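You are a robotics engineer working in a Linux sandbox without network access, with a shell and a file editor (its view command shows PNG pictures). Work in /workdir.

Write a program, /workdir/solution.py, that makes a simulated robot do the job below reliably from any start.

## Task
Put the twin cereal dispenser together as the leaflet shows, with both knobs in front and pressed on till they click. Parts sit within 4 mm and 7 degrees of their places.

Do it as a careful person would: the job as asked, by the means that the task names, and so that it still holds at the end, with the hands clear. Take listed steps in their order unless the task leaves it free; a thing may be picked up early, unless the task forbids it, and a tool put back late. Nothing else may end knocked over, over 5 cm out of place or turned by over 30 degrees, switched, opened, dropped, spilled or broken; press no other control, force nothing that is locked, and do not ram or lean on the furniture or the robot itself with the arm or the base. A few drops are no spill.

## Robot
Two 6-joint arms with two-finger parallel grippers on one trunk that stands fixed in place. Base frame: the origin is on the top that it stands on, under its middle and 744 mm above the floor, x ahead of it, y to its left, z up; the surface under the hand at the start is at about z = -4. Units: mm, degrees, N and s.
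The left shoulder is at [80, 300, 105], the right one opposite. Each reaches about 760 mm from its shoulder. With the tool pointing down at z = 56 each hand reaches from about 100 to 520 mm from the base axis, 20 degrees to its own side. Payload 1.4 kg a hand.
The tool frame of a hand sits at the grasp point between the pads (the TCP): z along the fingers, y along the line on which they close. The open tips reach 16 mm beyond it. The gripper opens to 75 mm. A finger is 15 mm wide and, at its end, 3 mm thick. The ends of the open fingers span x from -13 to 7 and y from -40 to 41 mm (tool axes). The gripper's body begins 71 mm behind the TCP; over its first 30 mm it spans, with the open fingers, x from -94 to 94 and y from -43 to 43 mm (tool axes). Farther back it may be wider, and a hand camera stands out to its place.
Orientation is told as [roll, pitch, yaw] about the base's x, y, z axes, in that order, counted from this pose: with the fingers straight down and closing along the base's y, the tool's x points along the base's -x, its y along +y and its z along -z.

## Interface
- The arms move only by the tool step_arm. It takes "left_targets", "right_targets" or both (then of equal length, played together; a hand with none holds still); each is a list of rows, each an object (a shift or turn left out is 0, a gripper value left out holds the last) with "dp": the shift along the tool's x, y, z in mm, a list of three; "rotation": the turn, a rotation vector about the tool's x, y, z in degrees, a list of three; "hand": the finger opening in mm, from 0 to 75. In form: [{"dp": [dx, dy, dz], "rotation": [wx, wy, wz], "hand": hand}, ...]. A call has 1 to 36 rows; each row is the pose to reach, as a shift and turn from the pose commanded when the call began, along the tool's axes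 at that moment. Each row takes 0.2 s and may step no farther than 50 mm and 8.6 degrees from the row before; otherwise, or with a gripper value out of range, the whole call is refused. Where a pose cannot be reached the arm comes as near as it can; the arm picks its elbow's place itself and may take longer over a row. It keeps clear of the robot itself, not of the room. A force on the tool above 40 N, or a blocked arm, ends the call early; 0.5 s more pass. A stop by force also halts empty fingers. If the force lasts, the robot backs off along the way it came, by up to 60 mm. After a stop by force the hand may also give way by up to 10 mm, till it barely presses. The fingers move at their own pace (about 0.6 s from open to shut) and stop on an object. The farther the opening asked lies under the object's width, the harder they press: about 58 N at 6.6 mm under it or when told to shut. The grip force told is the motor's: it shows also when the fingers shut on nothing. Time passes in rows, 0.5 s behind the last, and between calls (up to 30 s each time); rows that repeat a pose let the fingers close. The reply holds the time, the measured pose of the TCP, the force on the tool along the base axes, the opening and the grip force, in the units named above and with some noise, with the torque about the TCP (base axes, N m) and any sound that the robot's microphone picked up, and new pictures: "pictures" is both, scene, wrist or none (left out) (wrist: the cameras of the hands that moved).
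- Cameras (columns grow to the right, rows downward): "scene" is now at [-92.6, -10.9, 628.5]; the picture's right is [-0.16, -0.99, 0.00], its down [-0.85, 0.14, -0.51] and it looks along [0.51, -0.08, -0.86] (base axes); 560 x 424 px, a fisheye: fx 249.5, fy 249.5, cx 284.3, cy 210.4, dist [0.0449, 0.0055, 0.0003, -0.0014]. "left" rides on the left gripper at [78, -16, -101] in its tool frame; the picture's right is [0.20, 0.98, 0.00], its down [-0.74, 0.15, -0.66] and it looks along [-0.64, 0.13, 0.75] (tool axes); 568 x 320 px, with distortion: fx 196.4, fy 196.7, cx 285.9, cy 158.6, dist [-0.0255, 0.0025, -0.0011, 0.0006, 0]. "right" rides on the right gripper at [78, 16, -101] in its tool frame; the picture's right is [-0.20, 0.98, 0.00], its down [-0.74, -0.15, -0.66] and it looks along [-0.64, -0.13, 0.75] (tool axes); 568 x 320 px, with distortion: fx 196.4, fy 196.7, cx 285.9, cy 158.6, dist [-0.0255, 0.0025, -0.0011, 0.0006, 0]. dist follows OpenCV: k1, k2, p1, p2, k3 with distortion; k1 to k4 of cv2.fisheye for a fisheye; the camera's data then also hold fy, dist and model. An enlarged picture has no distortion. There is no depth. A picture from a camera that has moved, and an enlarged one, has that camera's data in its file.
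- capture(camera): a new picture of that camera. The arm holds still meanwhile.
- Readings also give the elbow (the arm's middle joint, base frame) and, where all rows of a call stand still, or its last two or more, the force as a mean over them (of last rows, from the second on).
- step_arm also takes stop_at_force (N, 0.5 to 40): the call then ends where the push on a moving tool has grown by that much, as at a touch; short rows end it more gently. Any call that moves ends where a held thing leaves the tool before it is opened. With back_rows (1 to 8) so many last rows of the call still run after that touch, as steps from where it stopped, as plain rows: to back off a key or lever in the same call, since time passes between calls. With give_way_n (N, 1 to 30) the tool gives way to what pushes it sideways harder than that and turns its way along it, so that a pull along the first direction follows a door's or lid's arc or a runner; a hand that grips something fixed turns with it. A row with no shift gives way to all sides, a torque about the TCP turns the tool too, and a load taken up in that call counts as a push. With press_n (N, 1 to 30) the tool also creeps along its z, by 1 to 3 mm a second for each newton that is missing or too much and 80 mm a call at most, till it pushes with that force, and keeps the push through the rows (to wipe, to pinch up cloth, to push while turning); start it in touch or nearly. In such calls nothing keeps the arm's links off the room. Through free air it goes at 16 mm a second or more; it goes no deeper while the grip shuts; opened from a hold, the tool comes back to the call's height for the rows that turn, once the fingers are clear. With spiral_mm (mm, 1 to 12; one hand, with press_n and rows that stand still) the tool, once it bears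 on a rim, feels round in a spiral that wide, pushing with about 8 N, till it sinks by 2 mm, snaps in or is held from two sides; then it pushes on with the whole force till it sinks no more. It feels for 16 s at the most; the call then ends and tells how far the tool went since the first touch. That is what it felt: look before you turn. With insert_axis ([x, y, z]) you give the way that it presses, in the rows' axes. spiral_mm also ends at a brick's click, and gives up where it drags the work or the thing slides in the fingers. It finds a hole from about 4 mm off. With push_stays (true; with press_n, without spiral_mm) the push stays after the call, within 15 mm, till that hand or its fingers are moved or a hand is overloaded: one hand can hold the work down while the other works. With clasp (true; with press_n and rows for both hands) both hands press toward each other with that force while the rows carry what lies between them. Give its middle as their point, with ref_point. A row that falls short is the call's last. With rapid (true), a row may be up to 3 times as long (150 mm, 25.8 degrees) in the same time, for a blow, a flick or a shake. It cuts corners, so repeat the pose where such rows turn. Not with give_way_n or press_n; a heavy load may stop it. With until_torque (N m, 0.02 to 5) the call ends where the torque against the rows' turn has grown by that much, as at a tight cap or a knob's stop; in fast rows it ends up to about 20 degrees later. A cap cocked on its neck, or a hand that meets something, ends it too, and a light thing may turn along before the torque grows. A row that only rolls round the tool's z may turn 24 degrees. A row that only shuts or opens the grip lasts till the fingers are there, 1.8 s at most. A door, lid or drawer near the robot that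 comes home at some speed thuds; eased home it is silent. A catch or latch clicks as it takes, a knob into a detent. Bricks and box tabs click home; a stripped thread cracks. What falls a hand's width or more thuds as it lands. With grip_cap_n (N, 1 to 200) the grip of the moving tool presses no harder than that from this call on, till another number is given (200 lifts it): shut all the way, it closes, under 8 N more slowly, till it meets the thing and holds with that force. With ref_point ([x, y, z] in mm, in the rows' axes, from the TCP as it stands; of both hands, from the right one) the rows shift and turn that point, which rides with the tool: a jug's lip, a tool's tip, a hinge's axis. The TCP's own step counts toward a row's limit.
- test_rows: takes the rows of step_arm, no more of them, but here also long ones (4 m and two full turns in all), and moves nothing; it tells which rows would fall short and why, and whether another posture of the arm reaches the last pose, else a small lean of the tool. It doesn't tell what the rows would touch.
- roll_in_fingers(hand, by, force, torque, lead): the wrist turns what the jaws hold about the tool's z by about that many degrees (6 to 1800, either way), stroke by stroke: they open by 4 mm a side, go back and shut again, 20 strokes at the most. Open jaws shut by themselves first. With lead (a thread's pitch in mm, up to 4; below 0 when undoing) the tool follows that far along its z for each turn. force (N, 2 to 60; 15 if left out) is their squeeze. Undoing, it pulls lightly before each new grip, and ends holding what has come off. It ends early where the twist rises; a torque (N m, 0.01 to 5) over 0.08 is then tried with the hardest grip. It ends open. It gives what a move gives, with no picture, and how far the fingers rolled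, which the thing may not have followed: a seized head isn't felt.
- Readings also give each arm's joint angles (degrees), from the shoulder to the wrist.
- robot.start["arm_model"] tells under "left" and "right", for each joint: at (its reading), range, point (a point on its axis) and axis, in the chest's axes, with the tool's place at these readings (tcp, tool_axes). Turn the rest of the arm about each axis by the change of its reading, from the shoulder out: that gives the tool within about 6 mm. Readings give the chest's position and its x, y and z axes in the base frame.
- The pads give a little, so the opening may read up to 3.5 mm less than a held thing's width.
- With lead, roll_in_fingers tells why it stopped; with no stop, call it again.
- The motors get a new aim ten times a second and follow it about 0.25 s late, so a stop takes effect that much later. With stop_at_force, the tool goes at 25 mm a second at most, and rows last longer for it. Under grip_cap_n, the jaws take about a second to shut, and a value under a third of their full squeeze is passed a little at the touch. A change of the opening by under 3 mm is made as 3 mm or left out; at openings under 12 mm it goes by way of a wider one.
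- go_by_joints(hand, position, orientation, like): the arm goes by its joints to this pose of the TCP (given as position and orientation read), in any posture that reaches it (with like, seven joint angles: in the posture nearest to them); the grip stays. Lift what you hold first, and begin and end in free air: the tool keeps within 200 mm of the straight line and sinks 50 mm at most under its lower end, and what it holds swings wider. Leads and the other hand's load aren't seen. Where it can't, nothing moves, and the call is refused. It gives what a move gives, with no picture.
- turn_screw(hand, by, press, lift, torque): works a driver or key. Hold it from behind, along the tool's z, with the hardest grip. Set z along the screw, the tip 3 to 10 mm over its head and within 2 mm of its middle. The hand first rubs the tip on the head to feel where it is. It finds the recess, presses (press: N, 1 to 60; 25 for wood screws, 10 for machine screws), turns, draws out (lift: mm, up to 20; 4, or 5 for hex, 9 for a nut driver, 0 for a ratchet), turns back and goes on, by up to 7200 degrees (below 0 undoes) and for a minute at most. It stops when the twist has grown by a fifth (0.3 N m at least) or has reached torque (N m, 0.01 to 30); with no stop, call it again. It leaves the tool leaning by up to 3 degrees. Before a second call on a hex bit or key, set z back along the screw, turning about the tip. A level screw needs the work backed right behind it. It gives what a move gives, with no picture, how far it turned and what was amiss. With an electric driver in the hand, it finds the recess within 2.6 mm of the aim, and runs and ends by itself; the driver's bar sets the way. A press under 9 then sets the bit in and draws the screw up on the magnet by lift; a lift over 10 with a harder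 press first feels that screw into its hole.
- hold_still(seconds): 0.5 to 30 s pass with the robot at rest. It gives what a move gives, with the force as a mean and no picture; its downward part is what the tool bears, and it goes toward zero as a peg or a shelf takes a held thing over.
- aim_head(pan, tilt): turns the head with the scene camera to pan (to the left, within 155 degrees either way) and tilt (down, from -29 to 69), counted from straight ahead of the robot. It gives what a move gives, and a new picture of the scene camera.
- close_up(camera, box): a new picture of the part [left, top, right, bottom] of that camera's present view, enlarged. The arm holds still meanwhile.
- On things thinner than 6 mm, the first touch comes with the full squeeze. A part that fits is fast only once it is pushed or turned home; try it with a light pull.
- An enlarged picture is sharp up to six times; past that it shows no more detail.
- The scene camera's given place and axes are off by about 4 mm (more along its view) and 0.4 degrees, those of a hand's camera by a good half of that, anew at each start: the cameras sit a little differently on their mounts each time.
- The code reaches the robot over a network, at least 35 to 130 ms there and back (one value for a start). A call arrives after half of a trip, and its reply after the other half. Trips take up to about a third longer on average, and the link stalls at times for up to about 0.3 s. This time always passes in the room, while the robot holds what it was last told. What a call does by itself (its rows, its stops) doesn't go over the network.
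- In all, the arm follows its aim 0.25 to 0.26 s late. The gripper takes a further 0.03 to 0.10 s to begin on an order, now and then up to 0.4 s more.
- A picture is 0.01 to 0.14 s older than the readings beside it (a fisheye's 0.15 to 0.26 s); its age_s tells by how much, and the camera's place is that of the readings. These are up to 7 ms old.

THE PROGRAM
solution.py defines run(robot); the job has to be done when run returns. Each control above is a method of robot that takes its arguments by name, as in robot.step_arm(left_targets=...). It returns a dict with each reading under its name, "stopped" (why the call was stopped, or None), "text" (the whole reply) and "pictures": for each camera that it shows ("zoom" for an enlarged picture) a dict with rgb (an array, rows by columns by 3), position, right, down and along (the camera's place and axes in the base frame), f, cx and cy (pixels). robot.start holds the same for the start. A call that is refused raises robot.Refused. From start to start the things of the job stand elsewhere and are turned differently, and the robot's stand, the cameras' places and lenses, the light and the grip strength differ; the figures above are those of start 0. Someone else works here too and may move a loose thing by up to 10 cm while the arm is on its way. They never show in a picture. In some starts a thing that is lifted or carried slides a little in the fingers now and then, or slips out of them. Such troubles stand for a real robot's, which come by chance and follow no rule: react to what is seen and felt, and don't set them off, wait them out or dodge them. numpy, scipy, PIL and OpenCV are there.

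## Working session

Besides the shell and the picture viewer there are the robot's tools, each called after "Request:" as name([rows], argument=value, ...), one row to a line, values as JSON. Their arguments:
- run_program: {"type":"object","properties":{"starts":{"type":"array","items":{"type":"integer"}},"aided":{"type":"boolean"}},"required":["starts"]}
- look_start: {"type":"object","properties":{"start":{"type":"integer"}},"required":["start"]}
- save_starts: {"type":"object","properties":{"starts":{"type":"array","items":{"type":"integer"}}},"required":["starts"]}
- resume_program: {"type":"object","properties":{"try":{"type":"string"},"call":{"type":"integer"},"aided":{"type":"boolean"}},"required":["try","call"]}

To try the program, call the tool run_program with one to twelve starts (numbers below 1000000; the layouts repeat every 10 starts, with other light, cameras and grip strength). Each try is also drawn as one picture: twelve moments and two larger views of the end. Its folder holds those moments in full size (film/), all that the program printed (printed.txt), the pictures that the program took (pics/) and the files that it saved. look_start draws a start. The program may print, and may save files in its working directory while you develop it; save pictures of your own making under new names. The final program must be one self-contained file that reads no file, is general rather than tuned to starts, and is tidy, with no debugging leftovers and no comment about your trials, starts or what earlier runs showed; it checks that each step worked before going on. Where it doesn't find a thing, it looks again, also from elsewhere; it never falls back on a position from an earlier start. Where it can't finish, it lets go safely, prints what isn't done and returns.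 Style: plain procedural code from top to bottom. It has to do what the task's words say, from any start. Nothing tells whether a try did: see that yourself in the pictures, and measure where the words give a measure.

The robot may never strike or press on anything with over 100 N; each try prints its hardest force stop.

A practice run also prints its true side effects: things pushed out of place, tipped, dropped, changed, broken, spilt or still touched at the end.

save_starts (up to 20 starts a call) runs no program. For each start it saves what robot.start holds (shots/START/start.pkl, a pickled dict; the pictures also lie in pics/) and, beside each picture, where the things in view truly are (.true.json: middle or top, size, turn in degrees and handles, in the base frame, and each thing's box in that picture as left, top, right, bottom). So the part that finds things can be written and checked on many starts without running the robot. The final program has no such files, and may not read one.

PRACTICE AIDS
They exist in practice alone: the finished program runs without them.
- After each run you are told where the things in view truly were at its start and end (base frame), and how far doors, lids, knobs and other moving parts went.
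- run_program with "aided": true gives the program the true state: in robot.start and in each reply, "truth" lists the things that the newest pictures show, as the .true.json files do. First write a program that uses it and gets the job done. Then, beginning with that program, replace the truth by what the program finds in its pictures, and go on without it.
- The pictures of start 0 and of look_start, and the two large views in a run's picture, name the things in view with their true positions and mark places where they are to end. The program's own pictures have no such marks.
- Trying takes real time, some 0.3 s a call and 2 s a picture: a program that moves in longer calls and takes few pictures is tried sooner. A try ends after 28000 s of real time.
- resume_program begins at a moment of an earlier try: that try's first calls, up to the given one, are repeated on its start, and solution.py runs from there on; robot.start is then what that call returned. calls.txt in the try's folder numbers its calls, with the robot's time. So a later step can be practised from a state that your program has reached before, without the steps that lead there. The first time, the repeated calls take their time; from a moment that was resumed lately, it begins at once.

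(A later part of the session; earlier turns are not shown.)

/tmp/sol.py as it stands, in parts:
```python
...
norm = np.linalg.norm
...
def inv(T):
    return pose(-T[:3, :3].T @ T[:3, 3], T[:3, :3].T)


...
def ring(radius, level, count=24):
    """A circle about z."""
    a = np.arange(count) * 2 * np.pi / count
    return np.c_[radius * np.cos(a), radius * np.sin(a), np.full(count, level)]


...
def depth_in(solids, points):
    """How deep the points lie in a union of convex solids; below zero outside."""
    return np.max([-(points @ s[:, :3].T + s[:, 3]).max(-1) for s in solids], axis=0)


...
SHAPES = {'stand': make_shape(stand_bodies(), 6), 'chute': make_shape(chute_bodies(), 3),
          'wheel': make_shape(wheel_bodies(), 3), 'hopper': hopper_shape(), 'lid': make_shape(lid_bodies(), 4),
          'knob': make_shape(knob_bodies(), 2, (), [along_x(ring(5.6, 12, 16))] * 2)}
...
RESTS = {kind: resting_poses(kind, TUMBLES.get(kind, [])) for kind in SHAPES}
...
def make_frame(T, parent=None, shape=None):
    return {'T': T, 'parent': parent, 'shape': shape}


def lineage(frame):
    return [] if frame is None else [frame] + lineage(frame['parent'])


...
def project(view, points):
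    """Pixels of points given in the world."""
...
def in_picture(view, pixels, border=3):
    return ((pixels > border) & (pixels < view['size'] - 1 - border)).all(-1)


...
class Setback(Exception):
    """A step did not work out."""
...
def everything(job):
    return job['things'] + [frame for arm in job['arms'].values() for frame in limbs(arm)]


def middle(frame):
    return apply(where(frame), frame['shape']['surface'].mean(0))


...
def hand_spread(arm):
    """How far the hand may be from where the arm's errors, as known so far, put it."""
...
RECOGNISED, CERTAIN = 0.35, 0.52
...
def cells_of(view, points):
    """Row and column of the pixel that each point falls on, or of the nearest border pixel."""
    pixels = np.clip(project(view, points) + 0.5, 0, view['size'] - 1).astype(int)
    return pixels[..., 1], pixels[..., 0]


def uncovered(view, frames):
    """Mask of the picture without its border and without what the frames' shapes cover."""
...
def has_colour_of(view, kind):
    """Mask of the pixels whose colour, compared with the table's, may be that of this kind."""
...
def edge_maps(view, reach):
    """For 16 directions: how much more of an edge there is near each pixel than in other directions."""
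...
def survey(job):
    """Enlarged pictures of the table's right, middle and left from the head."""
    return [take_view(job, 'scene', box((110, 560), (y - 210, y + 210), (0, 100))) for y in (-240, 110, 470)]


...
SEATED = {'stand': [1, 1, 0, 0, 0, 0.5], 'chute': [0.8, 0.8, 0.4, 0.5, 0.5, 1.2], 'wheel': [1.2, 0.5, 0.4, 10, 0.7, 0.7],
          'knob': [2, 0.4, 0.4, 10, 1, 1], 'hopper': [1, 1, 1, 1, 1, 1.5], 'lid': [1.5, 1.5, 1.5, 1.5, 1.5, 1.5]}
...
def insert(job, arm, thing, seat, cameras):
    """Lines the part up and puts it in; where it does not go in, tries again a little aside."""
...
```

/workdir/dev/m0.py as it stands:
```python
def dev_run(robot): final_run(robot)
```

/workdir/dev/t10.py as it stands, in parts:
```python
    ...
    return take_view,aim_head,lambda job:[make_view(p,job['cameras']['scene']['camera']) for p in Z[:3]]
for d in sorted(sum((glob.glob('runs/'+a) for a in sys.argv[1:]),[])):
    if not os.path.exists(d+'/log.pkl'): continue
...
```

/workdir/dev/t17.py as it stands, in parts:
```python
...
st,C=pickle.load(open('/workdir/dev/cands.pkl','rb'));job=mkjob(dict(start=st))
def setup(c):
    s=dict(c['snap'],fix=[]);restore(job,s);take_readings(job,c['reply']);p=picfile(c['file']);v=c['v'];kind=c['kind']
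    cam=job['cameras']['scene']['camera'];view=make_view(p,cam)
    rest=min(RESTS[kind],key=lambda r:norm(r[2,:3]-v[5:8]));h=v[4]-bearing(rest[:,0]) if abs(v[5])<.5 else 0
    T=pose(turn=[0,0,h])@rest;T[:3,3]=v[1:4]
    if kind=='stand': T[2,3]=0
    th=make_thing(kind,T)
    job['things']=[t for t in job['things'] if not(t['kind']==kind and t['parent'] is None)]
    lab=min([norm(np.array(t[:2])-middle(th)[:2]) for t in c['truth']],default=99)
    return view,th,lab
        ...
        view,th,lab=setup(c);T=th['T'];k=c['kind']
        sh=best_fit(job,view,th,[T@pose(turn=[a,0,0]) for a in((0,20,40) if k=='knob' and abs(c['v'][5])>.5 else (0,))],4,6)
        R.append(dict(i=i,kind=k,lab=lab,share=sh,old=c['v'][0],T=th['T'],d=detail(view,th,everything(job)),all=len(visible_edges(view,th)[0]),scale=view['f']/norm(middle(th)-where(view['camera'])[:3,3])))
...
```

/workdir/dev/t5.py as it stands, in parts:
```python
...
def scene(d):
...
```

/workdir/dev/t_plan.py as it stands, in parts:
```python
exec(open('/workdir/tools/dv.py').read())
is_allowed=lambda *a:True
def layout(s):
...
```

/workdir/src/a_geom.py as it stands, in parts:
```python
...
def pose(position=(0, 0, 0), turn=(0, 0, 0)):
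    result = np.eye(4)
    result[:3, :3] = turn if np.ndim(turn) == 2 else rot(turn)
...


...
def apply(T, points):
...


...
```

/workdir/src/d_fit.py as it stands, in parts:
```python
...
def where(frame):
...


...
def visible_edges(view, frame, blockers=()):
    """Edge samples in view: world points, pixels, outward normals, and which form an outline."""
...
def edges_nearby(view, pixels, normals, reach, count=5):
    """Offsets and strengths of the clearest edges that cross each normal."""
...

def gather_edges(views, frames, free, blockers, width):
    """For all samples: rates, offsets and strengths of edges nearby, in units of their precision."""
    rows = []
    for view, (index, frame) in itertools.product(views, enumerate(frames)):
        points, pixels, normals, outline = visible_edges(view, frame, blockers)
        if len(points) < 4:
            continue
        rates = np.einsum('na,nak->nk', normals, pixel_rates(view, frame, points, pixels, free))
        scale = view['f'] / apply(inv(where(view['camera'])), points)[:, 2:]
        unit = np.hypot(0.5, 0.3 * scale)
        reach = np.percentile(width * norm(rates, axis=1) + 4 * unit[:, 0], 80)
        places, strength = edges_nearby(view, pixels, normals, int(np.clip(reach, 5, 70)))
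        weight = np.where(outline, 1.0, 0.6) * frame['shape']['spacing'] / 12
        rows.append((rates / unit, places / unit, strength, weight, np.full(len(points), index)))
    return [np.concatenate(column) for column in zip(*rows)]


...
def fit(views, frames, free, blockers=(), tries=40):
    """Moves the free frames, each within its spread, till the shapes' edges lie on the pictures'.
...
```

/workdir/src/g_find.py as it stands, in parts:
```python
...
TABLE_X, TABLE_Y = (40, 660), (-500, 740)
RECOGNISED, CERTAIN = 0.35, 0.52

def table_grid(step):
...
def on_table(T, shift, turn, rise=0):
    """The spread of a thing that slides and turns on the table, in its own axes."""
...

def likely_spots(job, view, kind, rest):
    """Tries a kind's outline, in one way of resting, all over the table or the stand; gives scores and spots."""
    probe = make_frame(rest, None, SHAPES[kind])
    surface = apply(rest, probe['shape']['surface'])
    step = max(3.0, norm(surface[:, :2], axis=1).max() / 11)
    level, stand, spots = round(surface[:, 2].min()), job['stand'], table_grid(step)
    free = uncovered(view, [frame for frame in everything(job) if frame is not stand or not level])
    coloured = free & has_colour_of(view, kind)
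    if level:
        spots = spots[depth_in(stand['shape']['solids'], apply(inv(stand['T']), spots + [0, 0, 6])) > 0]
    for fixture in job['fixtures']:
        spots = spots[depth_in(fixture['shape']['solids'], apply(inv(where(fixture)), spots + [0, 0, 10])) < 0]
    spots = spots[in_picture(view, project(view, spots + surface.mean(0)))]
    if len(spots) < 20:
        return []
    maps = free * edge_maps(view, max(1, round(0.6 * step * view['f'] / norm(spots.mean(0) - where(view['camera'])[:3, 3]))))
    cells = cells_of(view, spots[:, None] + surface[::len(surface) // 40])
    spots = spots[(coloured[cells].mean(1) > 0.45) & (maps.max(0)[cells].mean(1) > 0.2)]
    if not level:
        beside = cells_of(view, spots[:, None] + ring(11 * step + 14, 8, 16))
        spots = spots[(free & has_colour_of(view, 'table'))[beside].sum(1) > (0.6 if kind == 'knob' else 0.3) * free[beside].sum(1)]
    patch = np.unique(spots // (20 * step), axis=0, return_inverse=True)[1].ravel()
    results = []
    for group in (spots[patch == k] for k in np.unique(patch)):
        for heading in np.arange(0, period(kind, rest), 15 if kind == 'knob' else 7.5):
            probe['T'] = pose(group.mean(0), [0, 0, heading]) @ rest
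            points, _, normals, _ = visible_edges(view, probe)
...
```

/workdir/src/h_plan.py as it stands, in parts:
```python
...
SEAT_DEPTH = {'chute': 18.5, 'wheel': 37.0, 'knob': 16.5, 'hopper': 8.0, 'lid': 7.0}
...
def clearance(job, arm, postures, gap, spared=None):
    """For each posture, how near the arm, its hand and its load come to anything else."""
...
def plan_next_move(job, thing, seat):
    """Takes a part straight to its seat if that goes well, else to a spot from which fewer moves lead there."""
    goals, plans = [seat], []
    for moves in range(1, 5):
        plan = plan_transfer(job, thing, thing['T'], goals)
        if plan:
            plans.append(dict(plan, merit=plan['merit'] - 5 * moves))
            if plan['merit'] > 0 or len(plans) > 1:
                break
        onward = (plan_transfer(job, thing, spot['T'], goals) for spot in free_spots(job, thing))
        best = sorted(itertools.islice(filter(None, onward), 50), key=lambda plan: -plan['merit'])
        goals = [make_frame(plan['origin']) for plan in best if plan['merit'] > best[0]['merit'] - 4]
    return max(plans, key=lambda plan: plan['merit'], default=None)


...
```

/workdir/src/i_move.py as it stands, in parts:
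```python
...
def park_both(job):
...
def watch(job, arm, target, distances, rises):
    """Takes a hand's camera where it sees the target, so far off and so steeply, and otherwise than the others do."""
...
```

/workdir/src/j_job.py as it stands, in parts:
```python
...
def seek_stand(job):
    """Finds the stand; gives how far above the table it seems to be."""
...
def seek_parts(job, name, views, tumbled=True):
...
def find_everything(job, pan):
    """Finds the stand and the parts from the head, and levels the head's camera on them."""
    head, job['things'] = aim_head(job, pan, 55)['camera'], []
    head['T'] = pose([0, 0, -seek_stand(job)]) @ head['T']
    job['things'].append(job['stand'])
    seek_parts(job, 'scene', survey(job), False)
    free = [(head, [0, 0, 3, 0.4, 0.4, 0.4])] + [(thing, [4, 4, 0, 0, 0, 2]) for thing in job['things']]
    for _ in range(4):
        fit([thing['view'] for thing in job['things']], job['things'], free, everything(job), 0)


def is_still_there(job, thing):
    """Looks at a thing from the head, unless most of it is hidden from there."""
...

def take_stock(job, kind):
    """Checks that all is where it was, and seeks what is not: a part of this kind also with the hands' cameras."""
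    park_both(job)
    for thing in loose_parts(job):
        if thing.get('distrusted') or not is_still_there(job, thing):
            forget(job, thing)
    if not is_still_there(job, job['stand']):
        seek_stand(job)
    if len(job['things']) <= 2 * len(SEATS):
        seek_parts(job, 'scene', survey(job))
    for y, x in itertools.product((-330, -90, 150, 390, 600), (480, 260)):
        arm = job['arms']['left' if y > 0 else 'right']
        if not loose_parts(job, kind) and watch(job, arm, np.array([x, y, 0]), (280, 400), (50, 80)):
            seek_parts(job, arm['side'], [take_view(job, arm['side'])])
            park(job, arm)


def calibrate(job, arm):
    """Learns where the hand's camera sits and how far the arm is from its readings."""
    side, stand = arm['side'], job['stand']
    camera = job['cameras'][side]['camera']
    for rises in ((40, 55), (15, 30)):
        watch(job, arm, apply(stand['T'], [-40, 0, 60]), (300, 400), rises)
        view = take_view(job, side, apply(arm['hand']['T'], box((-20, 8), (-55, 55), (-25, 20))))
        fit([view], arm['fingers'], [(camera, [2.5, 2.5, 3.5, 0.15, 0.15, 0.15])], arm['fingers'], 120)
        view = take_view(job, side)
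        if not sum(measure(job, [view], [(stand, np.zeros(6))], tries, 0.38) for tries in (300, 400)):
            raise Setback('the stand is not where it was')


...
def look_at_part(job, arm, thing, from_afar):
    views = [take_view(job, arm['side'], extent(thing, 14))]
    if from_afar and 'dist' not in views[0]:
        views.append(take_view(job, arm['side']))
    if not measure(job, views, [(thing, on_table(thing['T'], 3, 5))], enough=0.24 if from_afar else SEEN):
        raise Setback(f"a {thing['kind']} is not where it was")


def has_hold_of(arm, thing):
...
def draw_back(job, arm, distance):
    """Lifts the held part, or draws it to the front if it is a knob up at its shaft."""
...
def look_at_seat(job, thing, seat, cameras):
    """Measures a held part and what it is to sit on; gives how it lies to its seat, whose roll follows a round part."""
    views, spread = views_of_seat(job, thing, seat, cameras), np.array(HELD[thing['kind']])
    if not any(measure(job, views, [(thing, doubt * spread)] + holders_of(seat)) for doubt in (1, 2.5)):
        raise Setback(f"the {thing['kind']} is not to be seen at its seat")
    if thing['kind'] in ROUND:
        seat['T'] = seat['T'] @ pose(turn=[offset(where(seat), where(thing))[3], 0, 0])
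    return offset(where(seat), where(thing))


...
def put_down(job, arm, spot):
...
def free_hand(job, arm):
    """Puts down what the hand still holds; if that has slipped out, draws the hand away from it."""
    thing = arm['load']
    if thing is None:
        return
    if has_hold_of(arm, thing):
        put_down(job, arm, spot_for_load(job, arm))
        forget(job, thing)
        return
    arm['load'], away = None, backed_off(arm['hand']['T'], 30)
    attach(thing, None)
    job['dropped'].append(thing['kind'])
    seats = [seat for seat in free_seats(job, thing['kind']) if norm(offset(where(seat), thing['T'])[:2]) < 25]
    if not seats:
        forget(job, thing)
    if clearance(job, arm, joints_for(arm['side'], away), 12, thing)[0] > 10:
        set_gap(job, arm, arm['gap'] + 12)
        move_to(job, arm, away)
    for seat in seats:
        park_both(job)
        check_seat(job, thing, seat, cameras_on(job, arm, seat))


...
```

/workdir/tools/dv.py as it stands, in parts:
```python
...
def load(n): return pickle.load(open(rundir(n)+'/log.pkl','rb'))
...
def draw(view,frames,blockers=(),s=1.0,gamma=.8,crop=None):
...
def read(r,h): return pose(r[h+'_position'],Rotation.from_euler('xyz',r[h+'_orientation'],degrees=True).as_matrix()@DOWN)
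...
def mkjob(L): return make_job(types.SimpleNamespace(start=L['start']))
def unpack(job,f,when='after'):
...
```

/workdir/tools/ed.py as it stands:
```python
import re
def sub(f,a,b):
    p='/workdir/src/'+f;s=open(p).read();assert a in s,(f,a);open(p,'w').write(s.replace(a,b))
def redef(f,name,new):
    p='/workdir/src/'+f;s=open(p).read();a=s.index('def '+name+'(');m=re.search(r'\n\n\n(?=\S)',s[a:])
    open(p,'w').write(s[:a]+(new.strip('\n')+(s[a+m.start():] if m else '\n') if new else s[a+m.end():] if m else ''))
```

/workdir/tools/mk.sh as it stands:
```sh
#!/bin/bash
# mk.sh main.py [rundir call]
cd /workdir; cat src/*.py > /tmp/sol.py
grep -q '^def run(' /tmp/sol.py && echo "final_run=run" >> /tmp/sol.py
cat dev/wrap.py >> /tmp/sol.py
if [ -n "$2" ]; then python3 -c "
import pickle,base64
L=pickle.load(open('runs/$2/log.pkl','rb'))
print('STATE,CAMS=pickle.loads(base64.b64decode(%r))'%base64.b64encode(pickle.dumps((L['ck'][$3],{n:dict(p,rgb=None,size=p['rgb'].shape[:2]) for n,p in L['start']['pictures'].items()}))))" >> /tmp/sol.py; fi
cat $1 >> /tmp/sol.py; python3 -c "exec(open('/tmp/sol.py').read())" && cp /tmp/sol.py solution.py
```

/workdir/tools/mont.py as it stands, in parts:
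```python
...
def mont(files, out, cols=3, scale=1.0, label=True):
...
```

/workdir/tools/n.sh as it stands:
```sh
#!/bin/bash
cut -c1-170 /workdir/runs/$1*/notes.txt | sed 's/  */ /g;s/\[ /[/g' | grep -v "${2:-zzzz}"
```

View /workdir/v/a.png

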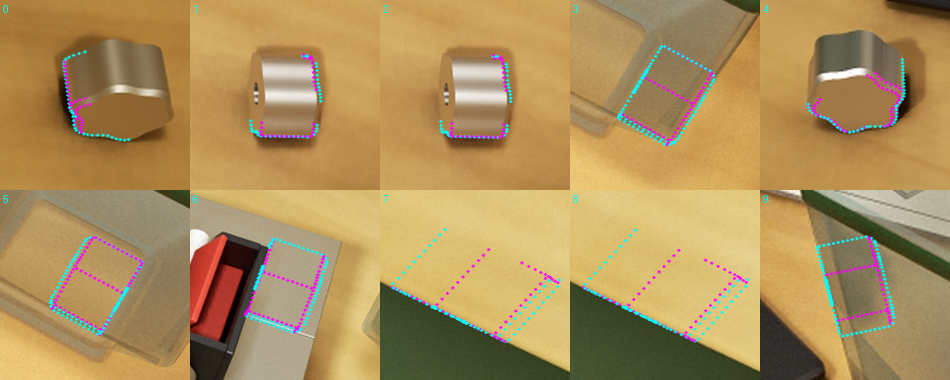

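```bash
cd /workdir && cat > /tmp/e.py <<'E'
import sys;sys.path.insert(0,'tools')
from ed import *
redef('g_find.py','best_fit','''def likeness(job, view, thing):
    """The share of a thing's edges that the view shows, averaged so that all sides of it have to show."""
    points, pixels, normals, outline = visible_edges(view, thing, everything(job))
    if len(points) < 4:
        return 0.0
    unit = precision(view, points)
    places, strength = edges_nearby(view, pixels, normals, max(5, int(4 * unit.mean())))
    match = (strength * np.exp(-0.5 * (places / unit / 1.2) ** 2)).max(1)
    weights = np.where(outline, 1.0, 0.6) * np.clip(ring(1, 0, 12)[:, :2] @ normals.T, 0, None) ** 4
    return np.exp(np.log(0.05 + (weights @ match + 0.3) / (weights.sum(1) + 2.5)).mean()) - 0.05


def best_fit(job, view, thing, poses, *spread):
    """Leaves the thing where a fit from one of the poses looks most like it; gives that likeness."""
    results = []
    for T in poses:
        thing['T'] = T
        fit([view], [thing], [(thing, on_table(T, *spread))], everything(job), 150 if thing['kind'] == 'stand' else 40)
        results.append((likeness(job, view, thing), thing['T']))
    share, thing['T'] = max(results, key=lambda result: result[0])
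    return share
''')
sub('d_fit.py',"""        scale = view['f'] / apply(inv(where(view['camera'])), points)[:, 2:]
        unit = np.hypot(0.5, 0.3 * scale)
""","""        unit = precision(view, points)
""")
sub('d_fit.py',"def gather_edges(",'''def precision(view, points):
    """How many pixels an edge at each point may be off, through the picture and through the shape."""
    return np.hypot(0.5, 0.3 * view['f'] / apply(inv(where(view['camera'])), points)[:, 2:])


def gather_edges(''')
E
python3 /tmp/e.py; sed -i "s/if not(t\['kind'\]==kind and t\['parent'\] is None)/if not(t['kind']==kind and not is_assembled(job,t)) and not(kind==t['kind']=='stand')/" dev/t17.py; python3 dev/t17.py;  cat > /tmp/a.py <<'E'
__name__='x';exec(open('/workdir/dev/t17.py').read())
R=[r for r in pickle.load(open('/workdir/dev/cands2.pkl','rb')) if len(r['d'][0])>3]
ims=[]
for kind in('knob','hopper','lid','chute','wheel','stand'):
  rs=[r for r in R if r['kind']==kind];lab=np.array([r['lab']<(14 if kind=='knob' else 30) or C[r['i']]['v'][1:3]==[332,-212] for r in rs])
  f=np.array([r['share'] for r in rs]);print(kind,np.sort(f[lab])[:9],np.median(f[lab]).round(2),'|',np.sort(f[~lab])[::-1][:9])
  o=np.argsort(f)
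  for j in [j for j in o if lab[j]][:{'hopper':5,'knob':2,'stand':0}.get(kind,1)]:
        r=rs[j];view,th,_=setup(C[r['i']]);th['T']=r['T'];ims.append(cv2.resize(draw(view,[th],everything(job),s=.5,gamma=1),(220,220)))
mont(ims,'v/a.png',5)
E
python3 /tmp/a.py
```

```text
knob [ 0.28  0.32  0.35  0.36  0.36  0.36  0.37  0.37  0.37] 0.42 | [ 0.28  0.26  0.25  0.25  0.23  0.22  0.22  0.22  0.22]
hopper [ 0.25  0.30  0.32  0.35  0.36  0.36  0.36  0.37  0.38] 0.61 | [ 0.21  0.21  0.20  0.20  0.19  0.19  0.19  0.18  0.18]
lid [ 0.04  0.15  0.21  0.44  0.45  0.45  0.46  0.46  0.48] 0.57 | [ 0.21  0.16  0.16  0.15  0.15  0.11  0.11  0.11  0.10]
chute [ 0.17  0.43  0.43  0.45  0.46  0.55  0.55  0.56  0.58] 0.6 | []
wheel [ 0.14  0.23  0.48  0.49  0.51  0.52  0.52  0.54  0.55] 0.59 | [ 0.16  0.14]
stand [ 0.25  0.26  0.27  0.28  0.50  0.55  0.57  0.58  0.58] 0.62 | [ 0.27  0.23  0.05]
```

View /workdir/v/a.png

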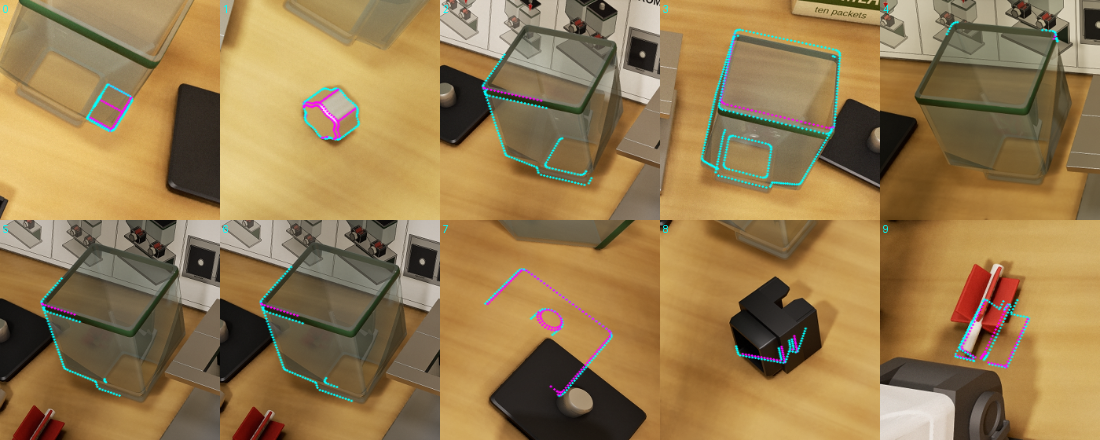

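```bash
cd /workdir && cat > /tmp/e.py <<'E'
import sys;sys.path.insert(0,'tools')
from ed import *
sub('g_find.py',"""    return np.exp(np.log(0.05 + (weights @ match + 0.3) / (weights.sum(1) + 2.5)).mean()) - 0.05
""","""    if_hidden, allowance = (0.12, 0.08) if thing['kind'] == 'knob' else (0.28, 0)
    sides = (weights @ match + 2.5 * if_hidden) / (weights.sum(1) + 2.5)
    return np.exp(np.log(sides + 0.05).mean()) - 0.05 + allowance
""")
sub('g_find.py','''averaged so that all sides of it have to show."""''','''averaged so that all sides of it have to show.

    A knob gets an allowance, as it mirrors the table and many of its edges are faint.
    """''')
sub('g_find.py',"0.35, 0.52","0.35, 0.5")
sub('j_job.py',"""        watch(job, arm, apply(stand['T'], [-40, 0, 60]), (300, 400), rises)
""","""        if not any(watch(job, arm, apply(stand['T'], [-40, 0, 60]), (300, far), (rises[0] - lower, rises[1]))
                   for far, lower in ((400, 0), (470, 10), (600, 15))):
            raise Setback(f'the {side} hand cannot look at the stand')
""")
E
python3 /tmp/e.py; cat > /tmp/a.py <<'E'
__name__='x';exec(open('/workdir/dev/t_plan.py').read())
travel=lambda *a:None
for s in range(10):
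    job=layout(s);o=[];T0=job['stand']['T']
    for sh in((0,0),(0,90),(70,0),(-90,0)):
      job['stand']['T']=pose([*sh,0])@T0
      o.append(''.join(str(next((i for i,(far,lower) in enumerate(((400,0),(470,10),(600,15))) if watch(job,arm,apply(job['stand']['T'],[-40,0,60]),(300,far),(r[0]-lower,r[1]))),'X')) for arm in job['arms'].values() for r in((40,55),(15,30))))
    print(s,T0[:2,3],o)
E
python3 /tmp/a.py; python3 dev/t10.py '017*' 016_start101 016_start104
```

```text
0 [ 381.00   75.00] ['0000', '0010', '0000', '0000']
1 [ 370.00  101.00] ['0000', '0010', '0000', 'XX00']
2 [ 383.00   61.00] ['0000', '0000', '0000', '1000']
3 [ 412.00   86.00] ['0000', '0010', '0010', '1000']
4 [ 438.00   32.00] ['0000', '0010', '0000', '0000']
5 [ 399.00   96.00] ['0000', '0010', '0000', '0000']
6 [ 410.00   60.00] ['0000', '0010', '0000', '0000']
7 [ 382.00   61.00] ['0000', '0010', '0000', '0000']
8 [ 380.00   36.00] ['0000', '0000', '0000', '0000']
9 [ 391.00  188.00] ['0010', '0010', '0010', 'XX00']
t101 22 31 s0.68 c0.62 c0.61 w0.64 w0.61 h0.55 h0.50 l0.46 l0.46 k0.50 k0.40
t104 22 33 s0.72 c0.60 c0.59 w0.62 w0.57 h0.52 h0.45 l0.62 l0.54 k0.61 k0.48
t102 16 29 s0.71 c0.61 c0.59 w0.63 w0.62 h0.59 h0.53 l0.60 l0.52 k0.44 k0.42
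t106 28 34 s0.64 c0.59 c0.57 w0.62 w0.56 h0.58 h0.41 l0.53 l0.46 k0.43 k0.41
WRONG lid [524.0, 464.0, 7.0] [ 12.20   9.34   0.00   0.00   0.00  90.17]
t107 22 33 s0.71 c0.60 c0.58 w0.65 w0.64 h0.54 h0.52 l0.48 l0.47 k0.51 k0.49
t108 28 32 s0.72 c0.61 c0.59 w0.65 w0.63 h0.52 h0.44 l0.56 l0.47 k0.51 k0.44
t110 22 28 s0.70 c0.63 c0.57 w0.61 w0.57 h0.63 h0.47 l0.54 l0.54 k0.57 k0.41
t113 26 28 s0.65 c0.62 c0.56 w0.62 w0.60 h0.47 h0.36 l0.55 l0.48 k0.45 k0.44
t125 26 25 s0.73 c0.59 c0.58 w0.63 w0.58 h0.53 h0.47 l0.51 k0.52 k0.49
WRONG lid [529.0, -263.0, 11.0] [  42.57  743.82    0.00    0.00    0.00   15.19]Traceback (most recent call last):
  File "/workdir/dev/t10.py", line 16, in <module>
    job,V,G=scene(d);take_view,aim_head,survey=fake(d,job);t0=time.time()
            ~~~~~^^^
  File "<string>", line 6, in scene
ValueError: min() iterable argument is empty
```

```bash
cd /workdir && cat > /tmp/e.py <<'E'
import sys;sys.path.insert(0,'tools')
from ed import *
sub('j_job.py',"""    for rises in ((40, 55), (15, 30)):
        if not any(watch(job, arm, apply(stand['T'], [-40, 0, 60]), (300, far), (rises[0] - lower, rises[1]))
                   for far, lower in ((400, 0), (470, 10), (600, 15))):
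""","""    for rise in (47, 22):
        if not any(watch(job, arm, apply(stand['T'], [-40, 0, 60]), (350 - 7 * play, 350 + 7 * play), (rise - play, rise + play))
                   for play in (7, 16, 26)):
""".replace('play','slack'))
E
python3 /tmp/e.py; cat > /tmp/a.py <<'E'
__name__='x';exec(open('/workdir/dev/t_plan.py').read())
travel=lambda *a:None
for s in (1,3,9):
    job=layout(s);o=[];T0=job['stand']['T']
    for sh in((0,0),(0,90),(70,0),(-90,0),(-70,70)):
      job['stand']['T']=pose([*sh,0])@T0
      o.append(''.join(str(next((i for i,k in enumerate((7,16,26)) if watch(job,arm,apply(job['stand']['T'],[-40,0,60]),(350-7*k,350+7*k),(r-k,r+k))),'X')) for arm in job['arms'].values() for r in(47,22)))
    print(s,T0[:2,3],o)
E
python3 /tmp/a.py; grep WRONG runs/01[67]*/notes.txt | cut -c1-130; tools/n.sh 017_start125 | grep 'best_fit lid' | head -12;  tools/n.sh 017_start113 | grep 'best_fit hopper' | head -4; cat > /tmp/a.py <<'E'
__name__='x';exec(open('/workdir/dev/t5.py').read())
ims=[]
for d,k in(('runs/017_start125',0),('runs/017_start113',0),('runs/017_start113',2)):
    job,V,G=scene(d);ims.append(draw(V[k],job['arms']['right']['links'][2:]+job['arms']['right']['fingers']+[job['arms']['right']['hand']],s=.7,gamma=.8))
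mont(ims,'v/a.png',3)
E
python3 /tmp/a.py
```

```text
1 [ 370.00  101.00] ['0000', '0010', '0000', '1100', '1100']
3 [ 412.00   86.00] ['0000', '0010', '0010', '1000', '1000']
9 [ 391.00  188.00] ['0010', '0010', '0010', '1200', '1210']
runs/016_start102/notes.txt:32 26s WRONG knob [114.0, -204.0, 8.0] [192.33 639.61   0.     0.     0.    -7.92]
runs/016_start106/notes.txt:36 25s WRONG hopper [465.0, 280.0, 65.0] None
runs/016_start106/notes.txt:36 25s WRONG hopper [430.0, -169.0, 65.0] None
runs/016_start108/notes.txt:29 27s WRONG stand [380.0, 36.0, 54.0] [  5.44 -50.65   0.     0.     0.     0.12]
runs/017_start110/notes.txt:46 25s WRONG knob [233.0, -220.0, 11.0] [ 65.45 236.79   0.     0.     0.   -61.56]
runs/017_start110/notes.txt:96 110s WRONG stand [381.0, 75.0, 51.0] [-93.   -13.44   0.     0.     0.     6.34]
runs/017_start110/notes.txt:96 110s WRONG knob [233.0, -220.0, 11.0] [-404.32  591.59    0.      0.      0.     16.23]
runs/017_start110/notes.txt:128 144s WRONG stand [381.0, 75.0, 51.0] [-90.72 -11.2    0.     0.     0.     6.04]
runs/017_start129/notes.txt:117 132s WRONG knob [188.0, 527.0, 16.0] [  14.92 -542.81    0.      0.      0.     62.09]
33 29s best_fit lid 0.62 [363. 463. 0.] 31 [0. 0. 1.]
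34 29s best_fit lid 0.51 [535. -271. 0.] 16 [0. 0. 1.]
35 29s best_fit lid 0.15 [550. -325. 0.] 16 [0. 0. 1.]
36 29s best_fit lid 0.15 [496. -298. 0.] 66 [0. 0. 1.]
37 29s best_fit lid 0.07 [567. -290. 0.] 44 [0. 0. 1.]
38 29s best_fit lid 0.06 [492. -263. 0.] 52 [0. 0. 1.]
39 29s best_fit lid 0.05 [395. 709. 0.] 27 [0. 0. 1.]
68 102s best_fit lid 0.60 [365. 464. 0.] 31 [0. 0. 1.]
69 102s best_fit lid 0.59 [532. -269. 0.] 16 [0. 0. 1.]
143 150s best_fit lid 0.60 [365. 464. 0.] 31 [0. 0. 1.]
144 150s best_fit lid 0.59 [532. -269. 0.] 16 [0. 0. 1.]
197 228s best_fit lid 0.61 [365. 464. 0.] 31 [0. 0. 1.]
24 28s best_fit hopper 0.50 [390. -136. 0.] 83 [0. 0. 1.]
25 28s best_fit hopper 0.43 [433. 338. 0.] 8 [0. 0. 1.]
26 28s best_fit hopper 0.20 [586. 303. 0.] -4 [0. 0. 1.]
27 28s best_fit hopper 0.31 [403. -138. 0.] -8 [0. 0. 1.]
```

View /workdir/v/a.png

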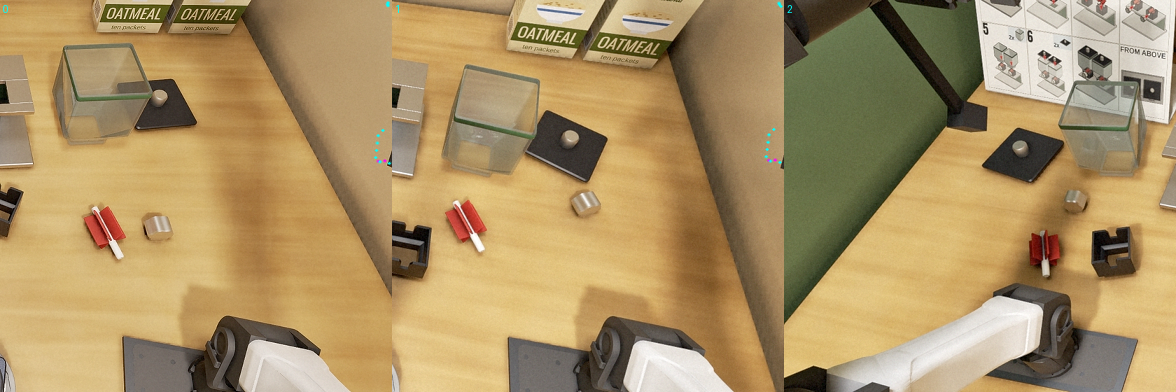

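```bash
cd /workdir && cat > /tmp/e.py <<'E'
import sys;sys.path.insert(0,'tools')
from ed import *
sub('j_job.py',"""job['things'], free, everything(job), 0)
""","""job['things'], free, everything(job), 0)
    seek_parts(job, 'scene', survey(job), False)
""")
E
python3 /tmp/e.py; sed 's/^for d in sorted/_b=best_fit\ndef best_fit(j,v,t,*a):\n    r=_b(j,v,t,*a)\n    if t["kind"]=="lid" and t["T"][1,3]<0: print(round(r,2),t["T"][:2,3],round(bearing(t["T"][:,0])),round(v["f"]),len(visible_edges(v,t,everything(j))[0]))\n    return r\nfor d in sorted/' dev/t10.py > /tmp/b.py; python3 /tmp/b.py 017_start125 | head -24
```

```text
0.11 [ 527.31 -293.99] -3 654 338
0.12 [ 496.37 -300.11] 66 654 325
0.08 [ 566.11 -289.25] 46 654 332
0.08 [ 495.03 -280.60] 46 654 340
0.11 [ 536.23 -298.36] 12 660 335
0.11 [ 497.87 -300.87] 66 660 324
0.09 [ 566.76 -289.99] 45 660 332
0.08 [ 494.83 -281.46] 47 660 339
0.11 [ 527.15 -292.52] -3 654 339
0.12 [ 496.46 -298.66] 66 654 325
0.09 [ 556.97 -290.93] 78 654 331
0.1 [ 535.97 -296.68] 12 660 334
0.11 [ 497.71 -299.35] 66 660 324
0.08 [ 552.83 -291.92] 75 660 327
t125 30 28 s0.73 c0.59 c0.58 w0.63 w0.58 h0.53 h0.47 l0.51 k0.52 k0.49
WRONG lid [529.0, -263.0, 11.0] [  42.57  743.82    0.00    0.00    0.00   15.19]
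```

```bash
cd /workdir && cat > /tmp/a.py <<'E'
__name__='x';exec(open('/workdir/dev/t5.py').read())
import collections;S=collections.defaultdict(list)
for d in sorted(glob.glob('runs/01[67]*')):
    if '129' in d: continue
    job,V,G=scene(d)
    for g in G:
        kind=g['kind'];o=[]
        job['things']=[x for x in G if x['kind']!=kind and kind!='stand']
        for view in V:
            rest=RESTS[kind][0];surface=apply(rest,SHAPES[kind]['surface']);step=max(3.0, norm(surface[:, :2], axis=1).max() / 11)
            spots=np.array([middle(g)*[1,1,0]])
            if not in_picture(view,project(view,spots+surface.mean(0)))[0]: continue
            free=uncovered(view,everything(job));col=free&has_colour_of(view,kind)
            maps=free*edge_maps(view,max(1,round(.6*step*view['f']/norm(spots[0]-where(view['camera'])[:3,3]))))
            cells=cells_of(view,spots[:,None]+surface[::len(surface)//40]);beside=cells_of(view,spots[:,None]+ring(11*step+14,8,16));fr=free[cells].mean()+1e-6
            o.append(np.array([fr,col[cells].mean()/fr,maps.max(0)[cells].mean()/fr,(free&has_colour_of(view,'table'))[beside].sum()/free[beside].sum()]))
        if o: S[kind].append(max(o,key=lambda a:a[0]))
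        else: print('not in view',d,kind,middle(g))
for k,v in S.items(): print(k,*np.sort(np.array(v),0)[:4].T)
E
python3 /tmp/a.py
```

```text
stand [ 1.00  1.00  1.00  1.00] [ 0.88  0.88  0.90  0.90] [ 0.23  0.27  0.30  0.30] [ 0.73  0.73  0.77  0.77]
chute [ 1.00  1.00  1.00  1.00] [ 0.59  0.66  0.68  0.68] [ 0.44  0.44  0.45  0.47] [ 0.73  0.75  0.75  0.75]
wheel [ 0.92  1.00  1.00  1.00] [ 0.44  0.46  0.50  0.52] [ 0.49  0.51  0.52  0.52] [ 0.92  0.94  0.94  0.94]
hopper [ 0.86  0.88  0.91  0.95] [ 0.98  0.98  0.98  1.00] [ 0.39  0.40  0.40  0.41] [ 0.53  0.58  0.58  0.60]
lid [ 0.59  0.84  0.89  0.91] [ 0.62  0.62  0.62  0.64] [ 0.37  0.38  0.38  0.39] [ 0.93  1.00  1.00  1.00]
knob [ 0.49  1.00  1.00  1.00] [ 0.98  0.98  0.98  1.00] [ 0.38  0.48  0.48  0.48] [ 0.73  0.73  0.92  0.92]
```

```bash
cd /workdir && cat > /tmp/e.py <<'E'
import sys;sys.path.insert(0,'tools')
from ed import *
sub('g_find.py',"""    spots = spots[(coloured[cells].mean(1) > 0.45) & (maps.max(0)[cells].mean(1) > 0.2)]
""","""    shown = np.maximum(free[cells].mean(1), 0.6)
    spots = spots[(coloured[cells].mean(1) > 0.35 * shown) & (maps.max(0)[cells].mean(1) > 0.18 * shown)]
""")
E
python3 /tmp/e.py; python3 dev/t10.py 017_start125 017_start110 017_start102 017_start113; tools/mk.sh dev/m0.py
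```

```text
t102 16 33 s0.71 c0.61 c0.59 w0.63 w0.62 h0.59 h0.53 l0.60 l0.52 k0.44 k0.42
t110 22 31 s0.70 c0.63 c0.57 w0.61 w0.57 h0.63 h0.47 l0.54 l0.54 k0.57 k0.47
WRONG knob [233.0, -220.0, 11.0] [ 34.24 247.52   0.00   0.00   0.00 -58.30]
t113 28 36 s0.65 c0.62 c0.56 w0.62 w0.60 h0.47 h0.36 l0.55 l0.48 k0.45 k0.44
t125 28 35 s0.73 c0.59 c0.58 w0.63 w0.58 h0.53 h0.47 l0.51 l0.38 k0.52 k0.49
```

```bash
cd /workdir && cat dev/t10.py > /tmp/b.py; cat >> /tmp/b.py <<'E'
    IM=globals().setdefault('IM',[])
    for t in job['things']:
        if (t['kind'],d[-3:]) in(('knob','110'),('lid','125'),('hopper','113')) and t['share']<.5 and len(IM)<4: IM.append(draw(t['view'],[t],everything(job),s=.65));print(t['T'][:3,3])
mont(IM,'v/a.png',4)
E
python3 /tmp/b.py 017_start125 017_start110 017_start113
```

```text
t110 22 38 s0.70 c0.63 c0.57 w0.61 w0.57 h0.63 h0.47 l0.54 l0.54 k0.57 k0.47
WRONG knob [233.0, -220.0, 11.0] [ 34.24 247.52   0.00   0.00   0.00 -58.30]
[418.33 -52.40  17.17]
t113 28 40 s0.65 c0.62 c0.56 w0.62 w0.60 h0.47 h0.36 l0.55 l0.48 k0.45 k0.44
[ 396.42 -136.96    0.00]
[ 433.19  336.96    0.00]
t125 28 37 s0.73 c0.59 c0.58 w0.63 w0.58 h0.53 h0.47 l0.51 l0.38 k0.52 k0.49
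[ 533.49 -268.77    0.00]
```

View /workdir/v/a.png

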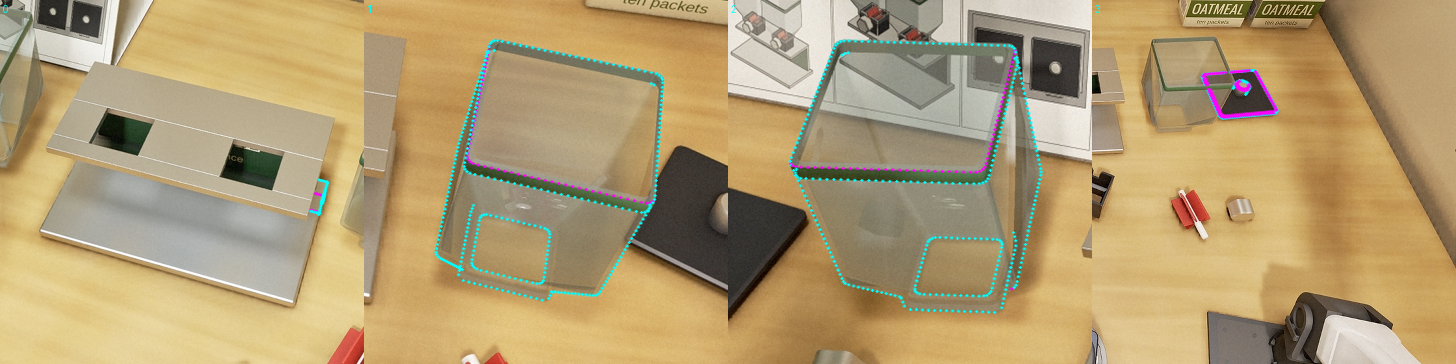

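```bash
cd /workdir && cat > /tmp/e.py <<'E'
import sys;sys.path.insert(0,'tools')
from ed import *
sub('g_find.py',"""    if_hidden, allowance = (0.12, 0.08) if thing['kind'] == 'knob' else (0.28, 0)
""","""    if_hidden, allowance = {'knob': (0.12, 0.08), 'hopper': (0.22, 0.06)}.get(thing['kind'], (0.28, 0))
""")
sub('g_find.py',"A knob gets an allowance, as it mirrors the table and many of its edges are faint.","Knobs and hoppers get an allowance: being shiny or clear, they have many faint edges.")
sub('g_find.py',"""    level, stand, spots = round(surface[:, 2].min()), job['stand'], table_grid(step)
    free = uncovered(view, [frame for frame in everything(job) if frame is not stand or not level])
""","""    level, spots = round(surface[:, 2].min()), table_grid(step)
    free = uncovered(view, [frame for frame in everything(job) if not level or frame.get('kind') not in FLAT_TOPPED])
""")
sub('g_find.py',"""        spots = spots[depth_in(stand['shape']['solids'], apply(inv(stand['T']), spots + [0, 0, 6])) > 0]
    for fixture in job['fixtures']:
        spots = spots[depth_in(fixture['shape']['solids'], apply(inv(where(fixture)), spots + [0, 0, 10])) < 0]
""","""        spots = spots[inside([thing for thing in job['things'] if thing['kind'] in FLAT_TOPPED], spots + [0, 0, level - 4])]
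    spots = spots[~inside(job['fixtures'], spots + [0, 0, 10])]
""")
sub('g_find.py',"def likely_spots(",'''def inside(frames, points, depth=0):
    """Which points lie deeper than this in one of the frames' shapes."""
    return np.any([depth_in(frame['shape']['solids'], apply(inv(where(frame)), points)) > depth for frame in frames], axis=0)


def likely_spots(''')
sub('g_find.py',"RECOGNISED, CERTAIN","FLAT_TOPPED = ('stand', 'lid')\nRECOGNISED, CERTAIN")
sub('g_find.py',"all over the table or the stand;","all over the table or the flat tops;")
sub('g_find.py',"""    if len(points) < 4:
        return 0.0
""","""    stands = [other for other in job['things'] if other['kind'] == 'stand' and other is not thing]
    if len(points) < 4 or inside(stands, apply(where(thing), thing['shape']['surface']), 4).any():
        return 0.0
""")
E
python3 /tmp/e.py; python3 dev/t10.py 017_start110 017_start108; tools/mk.sh dev/m0.py
```

```text
t108 28 42 s0.72 c0.61 c0.59 w0.65 w0.63 h0.58 h0.50 l0.56 l0.47 k0.51 k0.44
t110 16 39 s0.70 c0.63 c0.57 w0.61 w0.57 h0.69 h0.53 l0.54 l0.54 k0.57 k0.41
```

```bash
cd /workdir && cat > /tmp/a.py <<'E'
exec(open('/workdir/tools/dv.py').read())
import collections;S=collections.defaultdict(list);rg=np.random.default_rng(0);W=[]
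for s in(106,107,108,113,125):
    L=load((17,s));job=mkjob(L)
    for f in [f for f in L['fits'] if len(f['subjects'])>1 and f['subjects'][0][0]!=0][::3]:
        f['after']['fix']=[];V=unpack(job,f);sub=[job['things'][i] for i,_ in f['subjects']]
        found,_=fit(V,sub,[(job['stand'],SEATED['stand'])],everything(job),0)
        for t,x in zip(sub,found): S[sub[0]['kind'],t['kind']].append(x)
        if sub[0]['kind']=='chute':
            a=rg.uniform(0,7);d=rg.uniform(10,90);job['stand']['T']=pose([d*np.cos(a),d*np.sin(a),0])@job['stand']['T']
            found,_=fit(V,sub,[(a['hand'],hand_spread(a)) for a in job['arms'].values()]+[(job['stand'],SEATED['stand'])],everything(job),90);W.append((round(d),round(float(found[1]),2)))
for k,v in S.items(): print(k,np.sort(v)[:4],np.median(v).round(2))
print(sorted(W))
E
python3 /tmp/a.py
```

```text
('chute', 'chute') [ 0.49  0.50  0.51  0.52] 0.54
('chute', 'stand') [ 0.56  0.58  0.59  0.61] 0.64
('wheel', 'wheel') [ 0.46  0.49  0.53  0.59] 0.63
('wheel', 'chute') [ 0.54  0.54  0.56  0.56] 0.58
('wheel', 'stand') [ 0.48  0.50  0.54  0.54] 0.59
('knob', 'knob') [ 0.36  0.41  0.46  0.46] 0.46
('knob', 'wheel') [ 0.50  0.51  0.52  0.52] 0.55
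('knob', 'chute') [ 0.44  0.45  0.50  0.54] 0.57
('knob', 'stand') [ 0.58  0.58  0.59  0.60] 0.64
('hopper', 'hopper') [ 0.50  0.50  0.51  0.54] 0.56
('hopper', 'chute') [ 0.38  0.44  0.44  0.44] 0.5
('hopper', 'stand') [ 0.46  0.47  0.50  0.52] 0.55
('lid', 'lid') [ 0.59  0.64  0.65  0.65] 0.66
('lid', 'hopper') [ 0.58  0.58  0.60  0.64] 0.66
('lid', 'chute') [ 0.00  0.00  0.00  0.00] 0.52
('lid', 'stand') [ 0.00  0.06  0.10  0.11] 0.18
[(10, 0.41), (11, 0.29), (13, 0.36), (20, 0.24), (24, 0.25), (32, 0.47), (41, 0.18), (44, 0.12), (53, 0.25), (62, 0.22), (62, 0.37), (68, 0.1), (83, 0.18), (85, 0.18), (88, 0.11)]
```

```bash
cd /workdir && cat > /tmp/e.py <<'E'
import sys;sys.path.insert(0,'tools')
from ed import *
sub('g_find.py',"""    stands = [other for other in job['things'] if other['kind'] == 'stand' and other is not thing]
    if len(points) < 4 or inside(stands, apply(where(thing), thing['shape']['surface']), 4).any():
""","""    in_stand = thing['kind'] != 'stand' and inside([job['stand']], apply(where(thing), thing['shape']['surface']), 4).any()
    if len(points) < 4 or in_stand:
""")
E
python3 /tmp/e.py; cat > /tmp/a.py <<'E'
exec(open('/workdir/tools/dv.py').read())
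import collections;S=collections.defaultdict(list);rg=np.random.default_rng(0);W=collections.defaultdict(list)
for s in(106,107,108,113,125):
    L=load((17,s));job=mkjob(L)
    for i,f in enumerate([f for f in L['fits'] if len(f['subjects'])>1 and f['subjects'][0][0]!=0]):
        f['after']['fix']=[];V=unpack(job,f);sub=[job['things'][i] for i,_ in f['subjects']];k=sub[0]['kind']
        S[k].append([likeness(job,v,sub[1]) for v in V]+[0]*(3-len(V)))
        if i%3==0:
            a=rg.uniform(0,7);d=rg.uniform(10,90);job['stand']['T']=pose([d*np.cos(a),d*np.sin(a),0])@job['stand']['T']
            found,_=fit(V,sub,[(a['hand'],hand_spread(a)) for a in job['arms'].values()]+[(job['stand'],SEATED['stand'])],everything(job),90);W[k].append((round(float(max(likeness(job,v,sub[1]) for v in V)),2),round(d)))
for k,v in S.items(): print(k,np.sort(np.max(v,1))[:5],np.median(v,0),sorted(W[k])[-5:])
E
python3 /tmp/a.py
```

```text
chute [ 0.52  0.53  0.54  0.55  0.55] [ 0.61  0.50  0.55] [(0.32, 29), (0.32, 79), (0.33, 32), (0.33, 87), (0.46, 85)]
wheel [ 0.54  0.56  0.56  0.56  0.56] [ 0.52  0.51  0.62] [(0.19, 81), (0.2, 28), (0.24, 10), (0.24, 84), (0.24, 86)]
knob [ 0.33  0.34  0.37  0.38  0.39] [ 0.30  0.00  0.47] [(0.24, 37), (0.26, 13), (0.26, 55), (0.29, 53), (0.32, 44)]
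hopper [ 0.38  0.39  0.41  0.41  0.42] [ 0.00  0.47  0.47] [(0.19, 60), (0.22, 12), (0.22, 69), (0.24, 73), (0.26, 29)]
lid [ 0.59  0.60  0.61  0.62  0.62] [ 0.58  0.66  0.66] [(0.28, 85), (0.3, 74), (0.32, 14), (0.32, 15), (0.33, 68)]
```

```bash
cd /workdir && cat > /tmp/e.py <<'E'
import sys;sys.path.insert(0,'tools')
from ed import *
sub('h_plan.py',"""        best = sorted(itertools.islice(filter(None, onward), 50), key=lambda plan: -plan['merit'])
        goals = [make_frame(plan['origin']) for plan in best if plan['merit'] > best[0]['merit'] - 4]
""","""        onward = sorted(itertools.islice(filter(None, onward), 50), key=lambda plan: plan['merit'])
        best_by_tilt = {round(plan['origin'][2, 2]): plan['merit'] for plan in onward}
        goals = [make_frame(plan['origin']) for plan in onward if plan['merit'] > best_by_tilt[round(plan['origin'][2, 2])] - 4]
""")
sub('j_job.py',"""    if not is_still_there(job, job['stand']):
        seek_stand(job)
""","""    check_stand(job)
""")
sub('j_job.py',"def take_stock(",'''def check_stand(job):
    if not is_still_there(job, job['stand']):
        park_both(job)
        seek_stand(job)


def take_stock(''')
sub('j_job.py',"""    if has_hold_of(arm, thing):
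        put_down(""","""    if has_hold_of(arm, thing):
        if clearance(job, arm, arm['posture'], arm['gap'])[0] < 3:
            draw_back(job, arm, SEAT_DEPTH[thing['kind']] + 10)
        check_stand(job)
        put_down(""")
sub('j_job.py',"""is not to be seen at its seat")
""","""is not to be seen at its seat")
    if not any(likeness(job, view, holder) > RECOGNISED for holder in lineage(seat['parent']) for view in views):
        raise Setback('the dispenser is not where it was')
""")
sub('../dev/t_plan.py',"is_allowed=lambda *a:True","refusals=lambda *a:0")
E
python3 /tmp/e.py; cat dev/t3.py; time python3 dev/t3.py
```

```text
__name__='x';exec(open('/workdir/dev/t_plan.py').read())
rng=np.random.default_rng(0);job=layout(0)
for kind in SEATS:
    for j in range(2):
        seat=free_seats(job,kind)[0];thing=max(loose_parts(job,kind),key=lambda t:t['T'][1,3])
        if j==0:
          for i,rest in enumerate(RESTS[kind]):
            t0=time.time();o=[]
            if kind=='lid' and i: continue
            for h in (0,80,180):
                thing.update(T=pose([*rng.uniform((200,100),(215,170)),0],[0,0,h])@rest,parent=None);o.append(chain(job,thing,seat))
            print(kind,i,*o,'%ds'%(time.time()-t0),flush=True)
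        thing.update(T=seat['T'],parent=seat['parent'])
chute 0 l25/7 l25/8 l25/8 0s
chute 1 l110/0>l62/2 l50/3 FAIL 68s
chute 2 r-87/-12>l-37/0>l25/8 r-90/-6>l-37/0>l14/7 l50/0>l27/6 39s
chute 3 FAIL FAIL FAIL 226s
wheel 0 l25/8 r25/3>l20/6 r0/1>l20/6 5s
knob 0 l45/7 r45/3>l40/6 l27/1>l29/4 16s
knob 1 l50/5 l50/4 l52/5 0s
knob 2 l-40/-2>l35/5 l-40/-1>l29/4 l-87/-3>l-40/0>l35/5 65s
hopper 0 l45/7 l45/8 l45/7 0s
hopper 1 FAIL l45/7 FAIL 78s
Still running in the background as job /tmp/bash_jobs.1000/bbbbe6e31380 (pid 5709).
```

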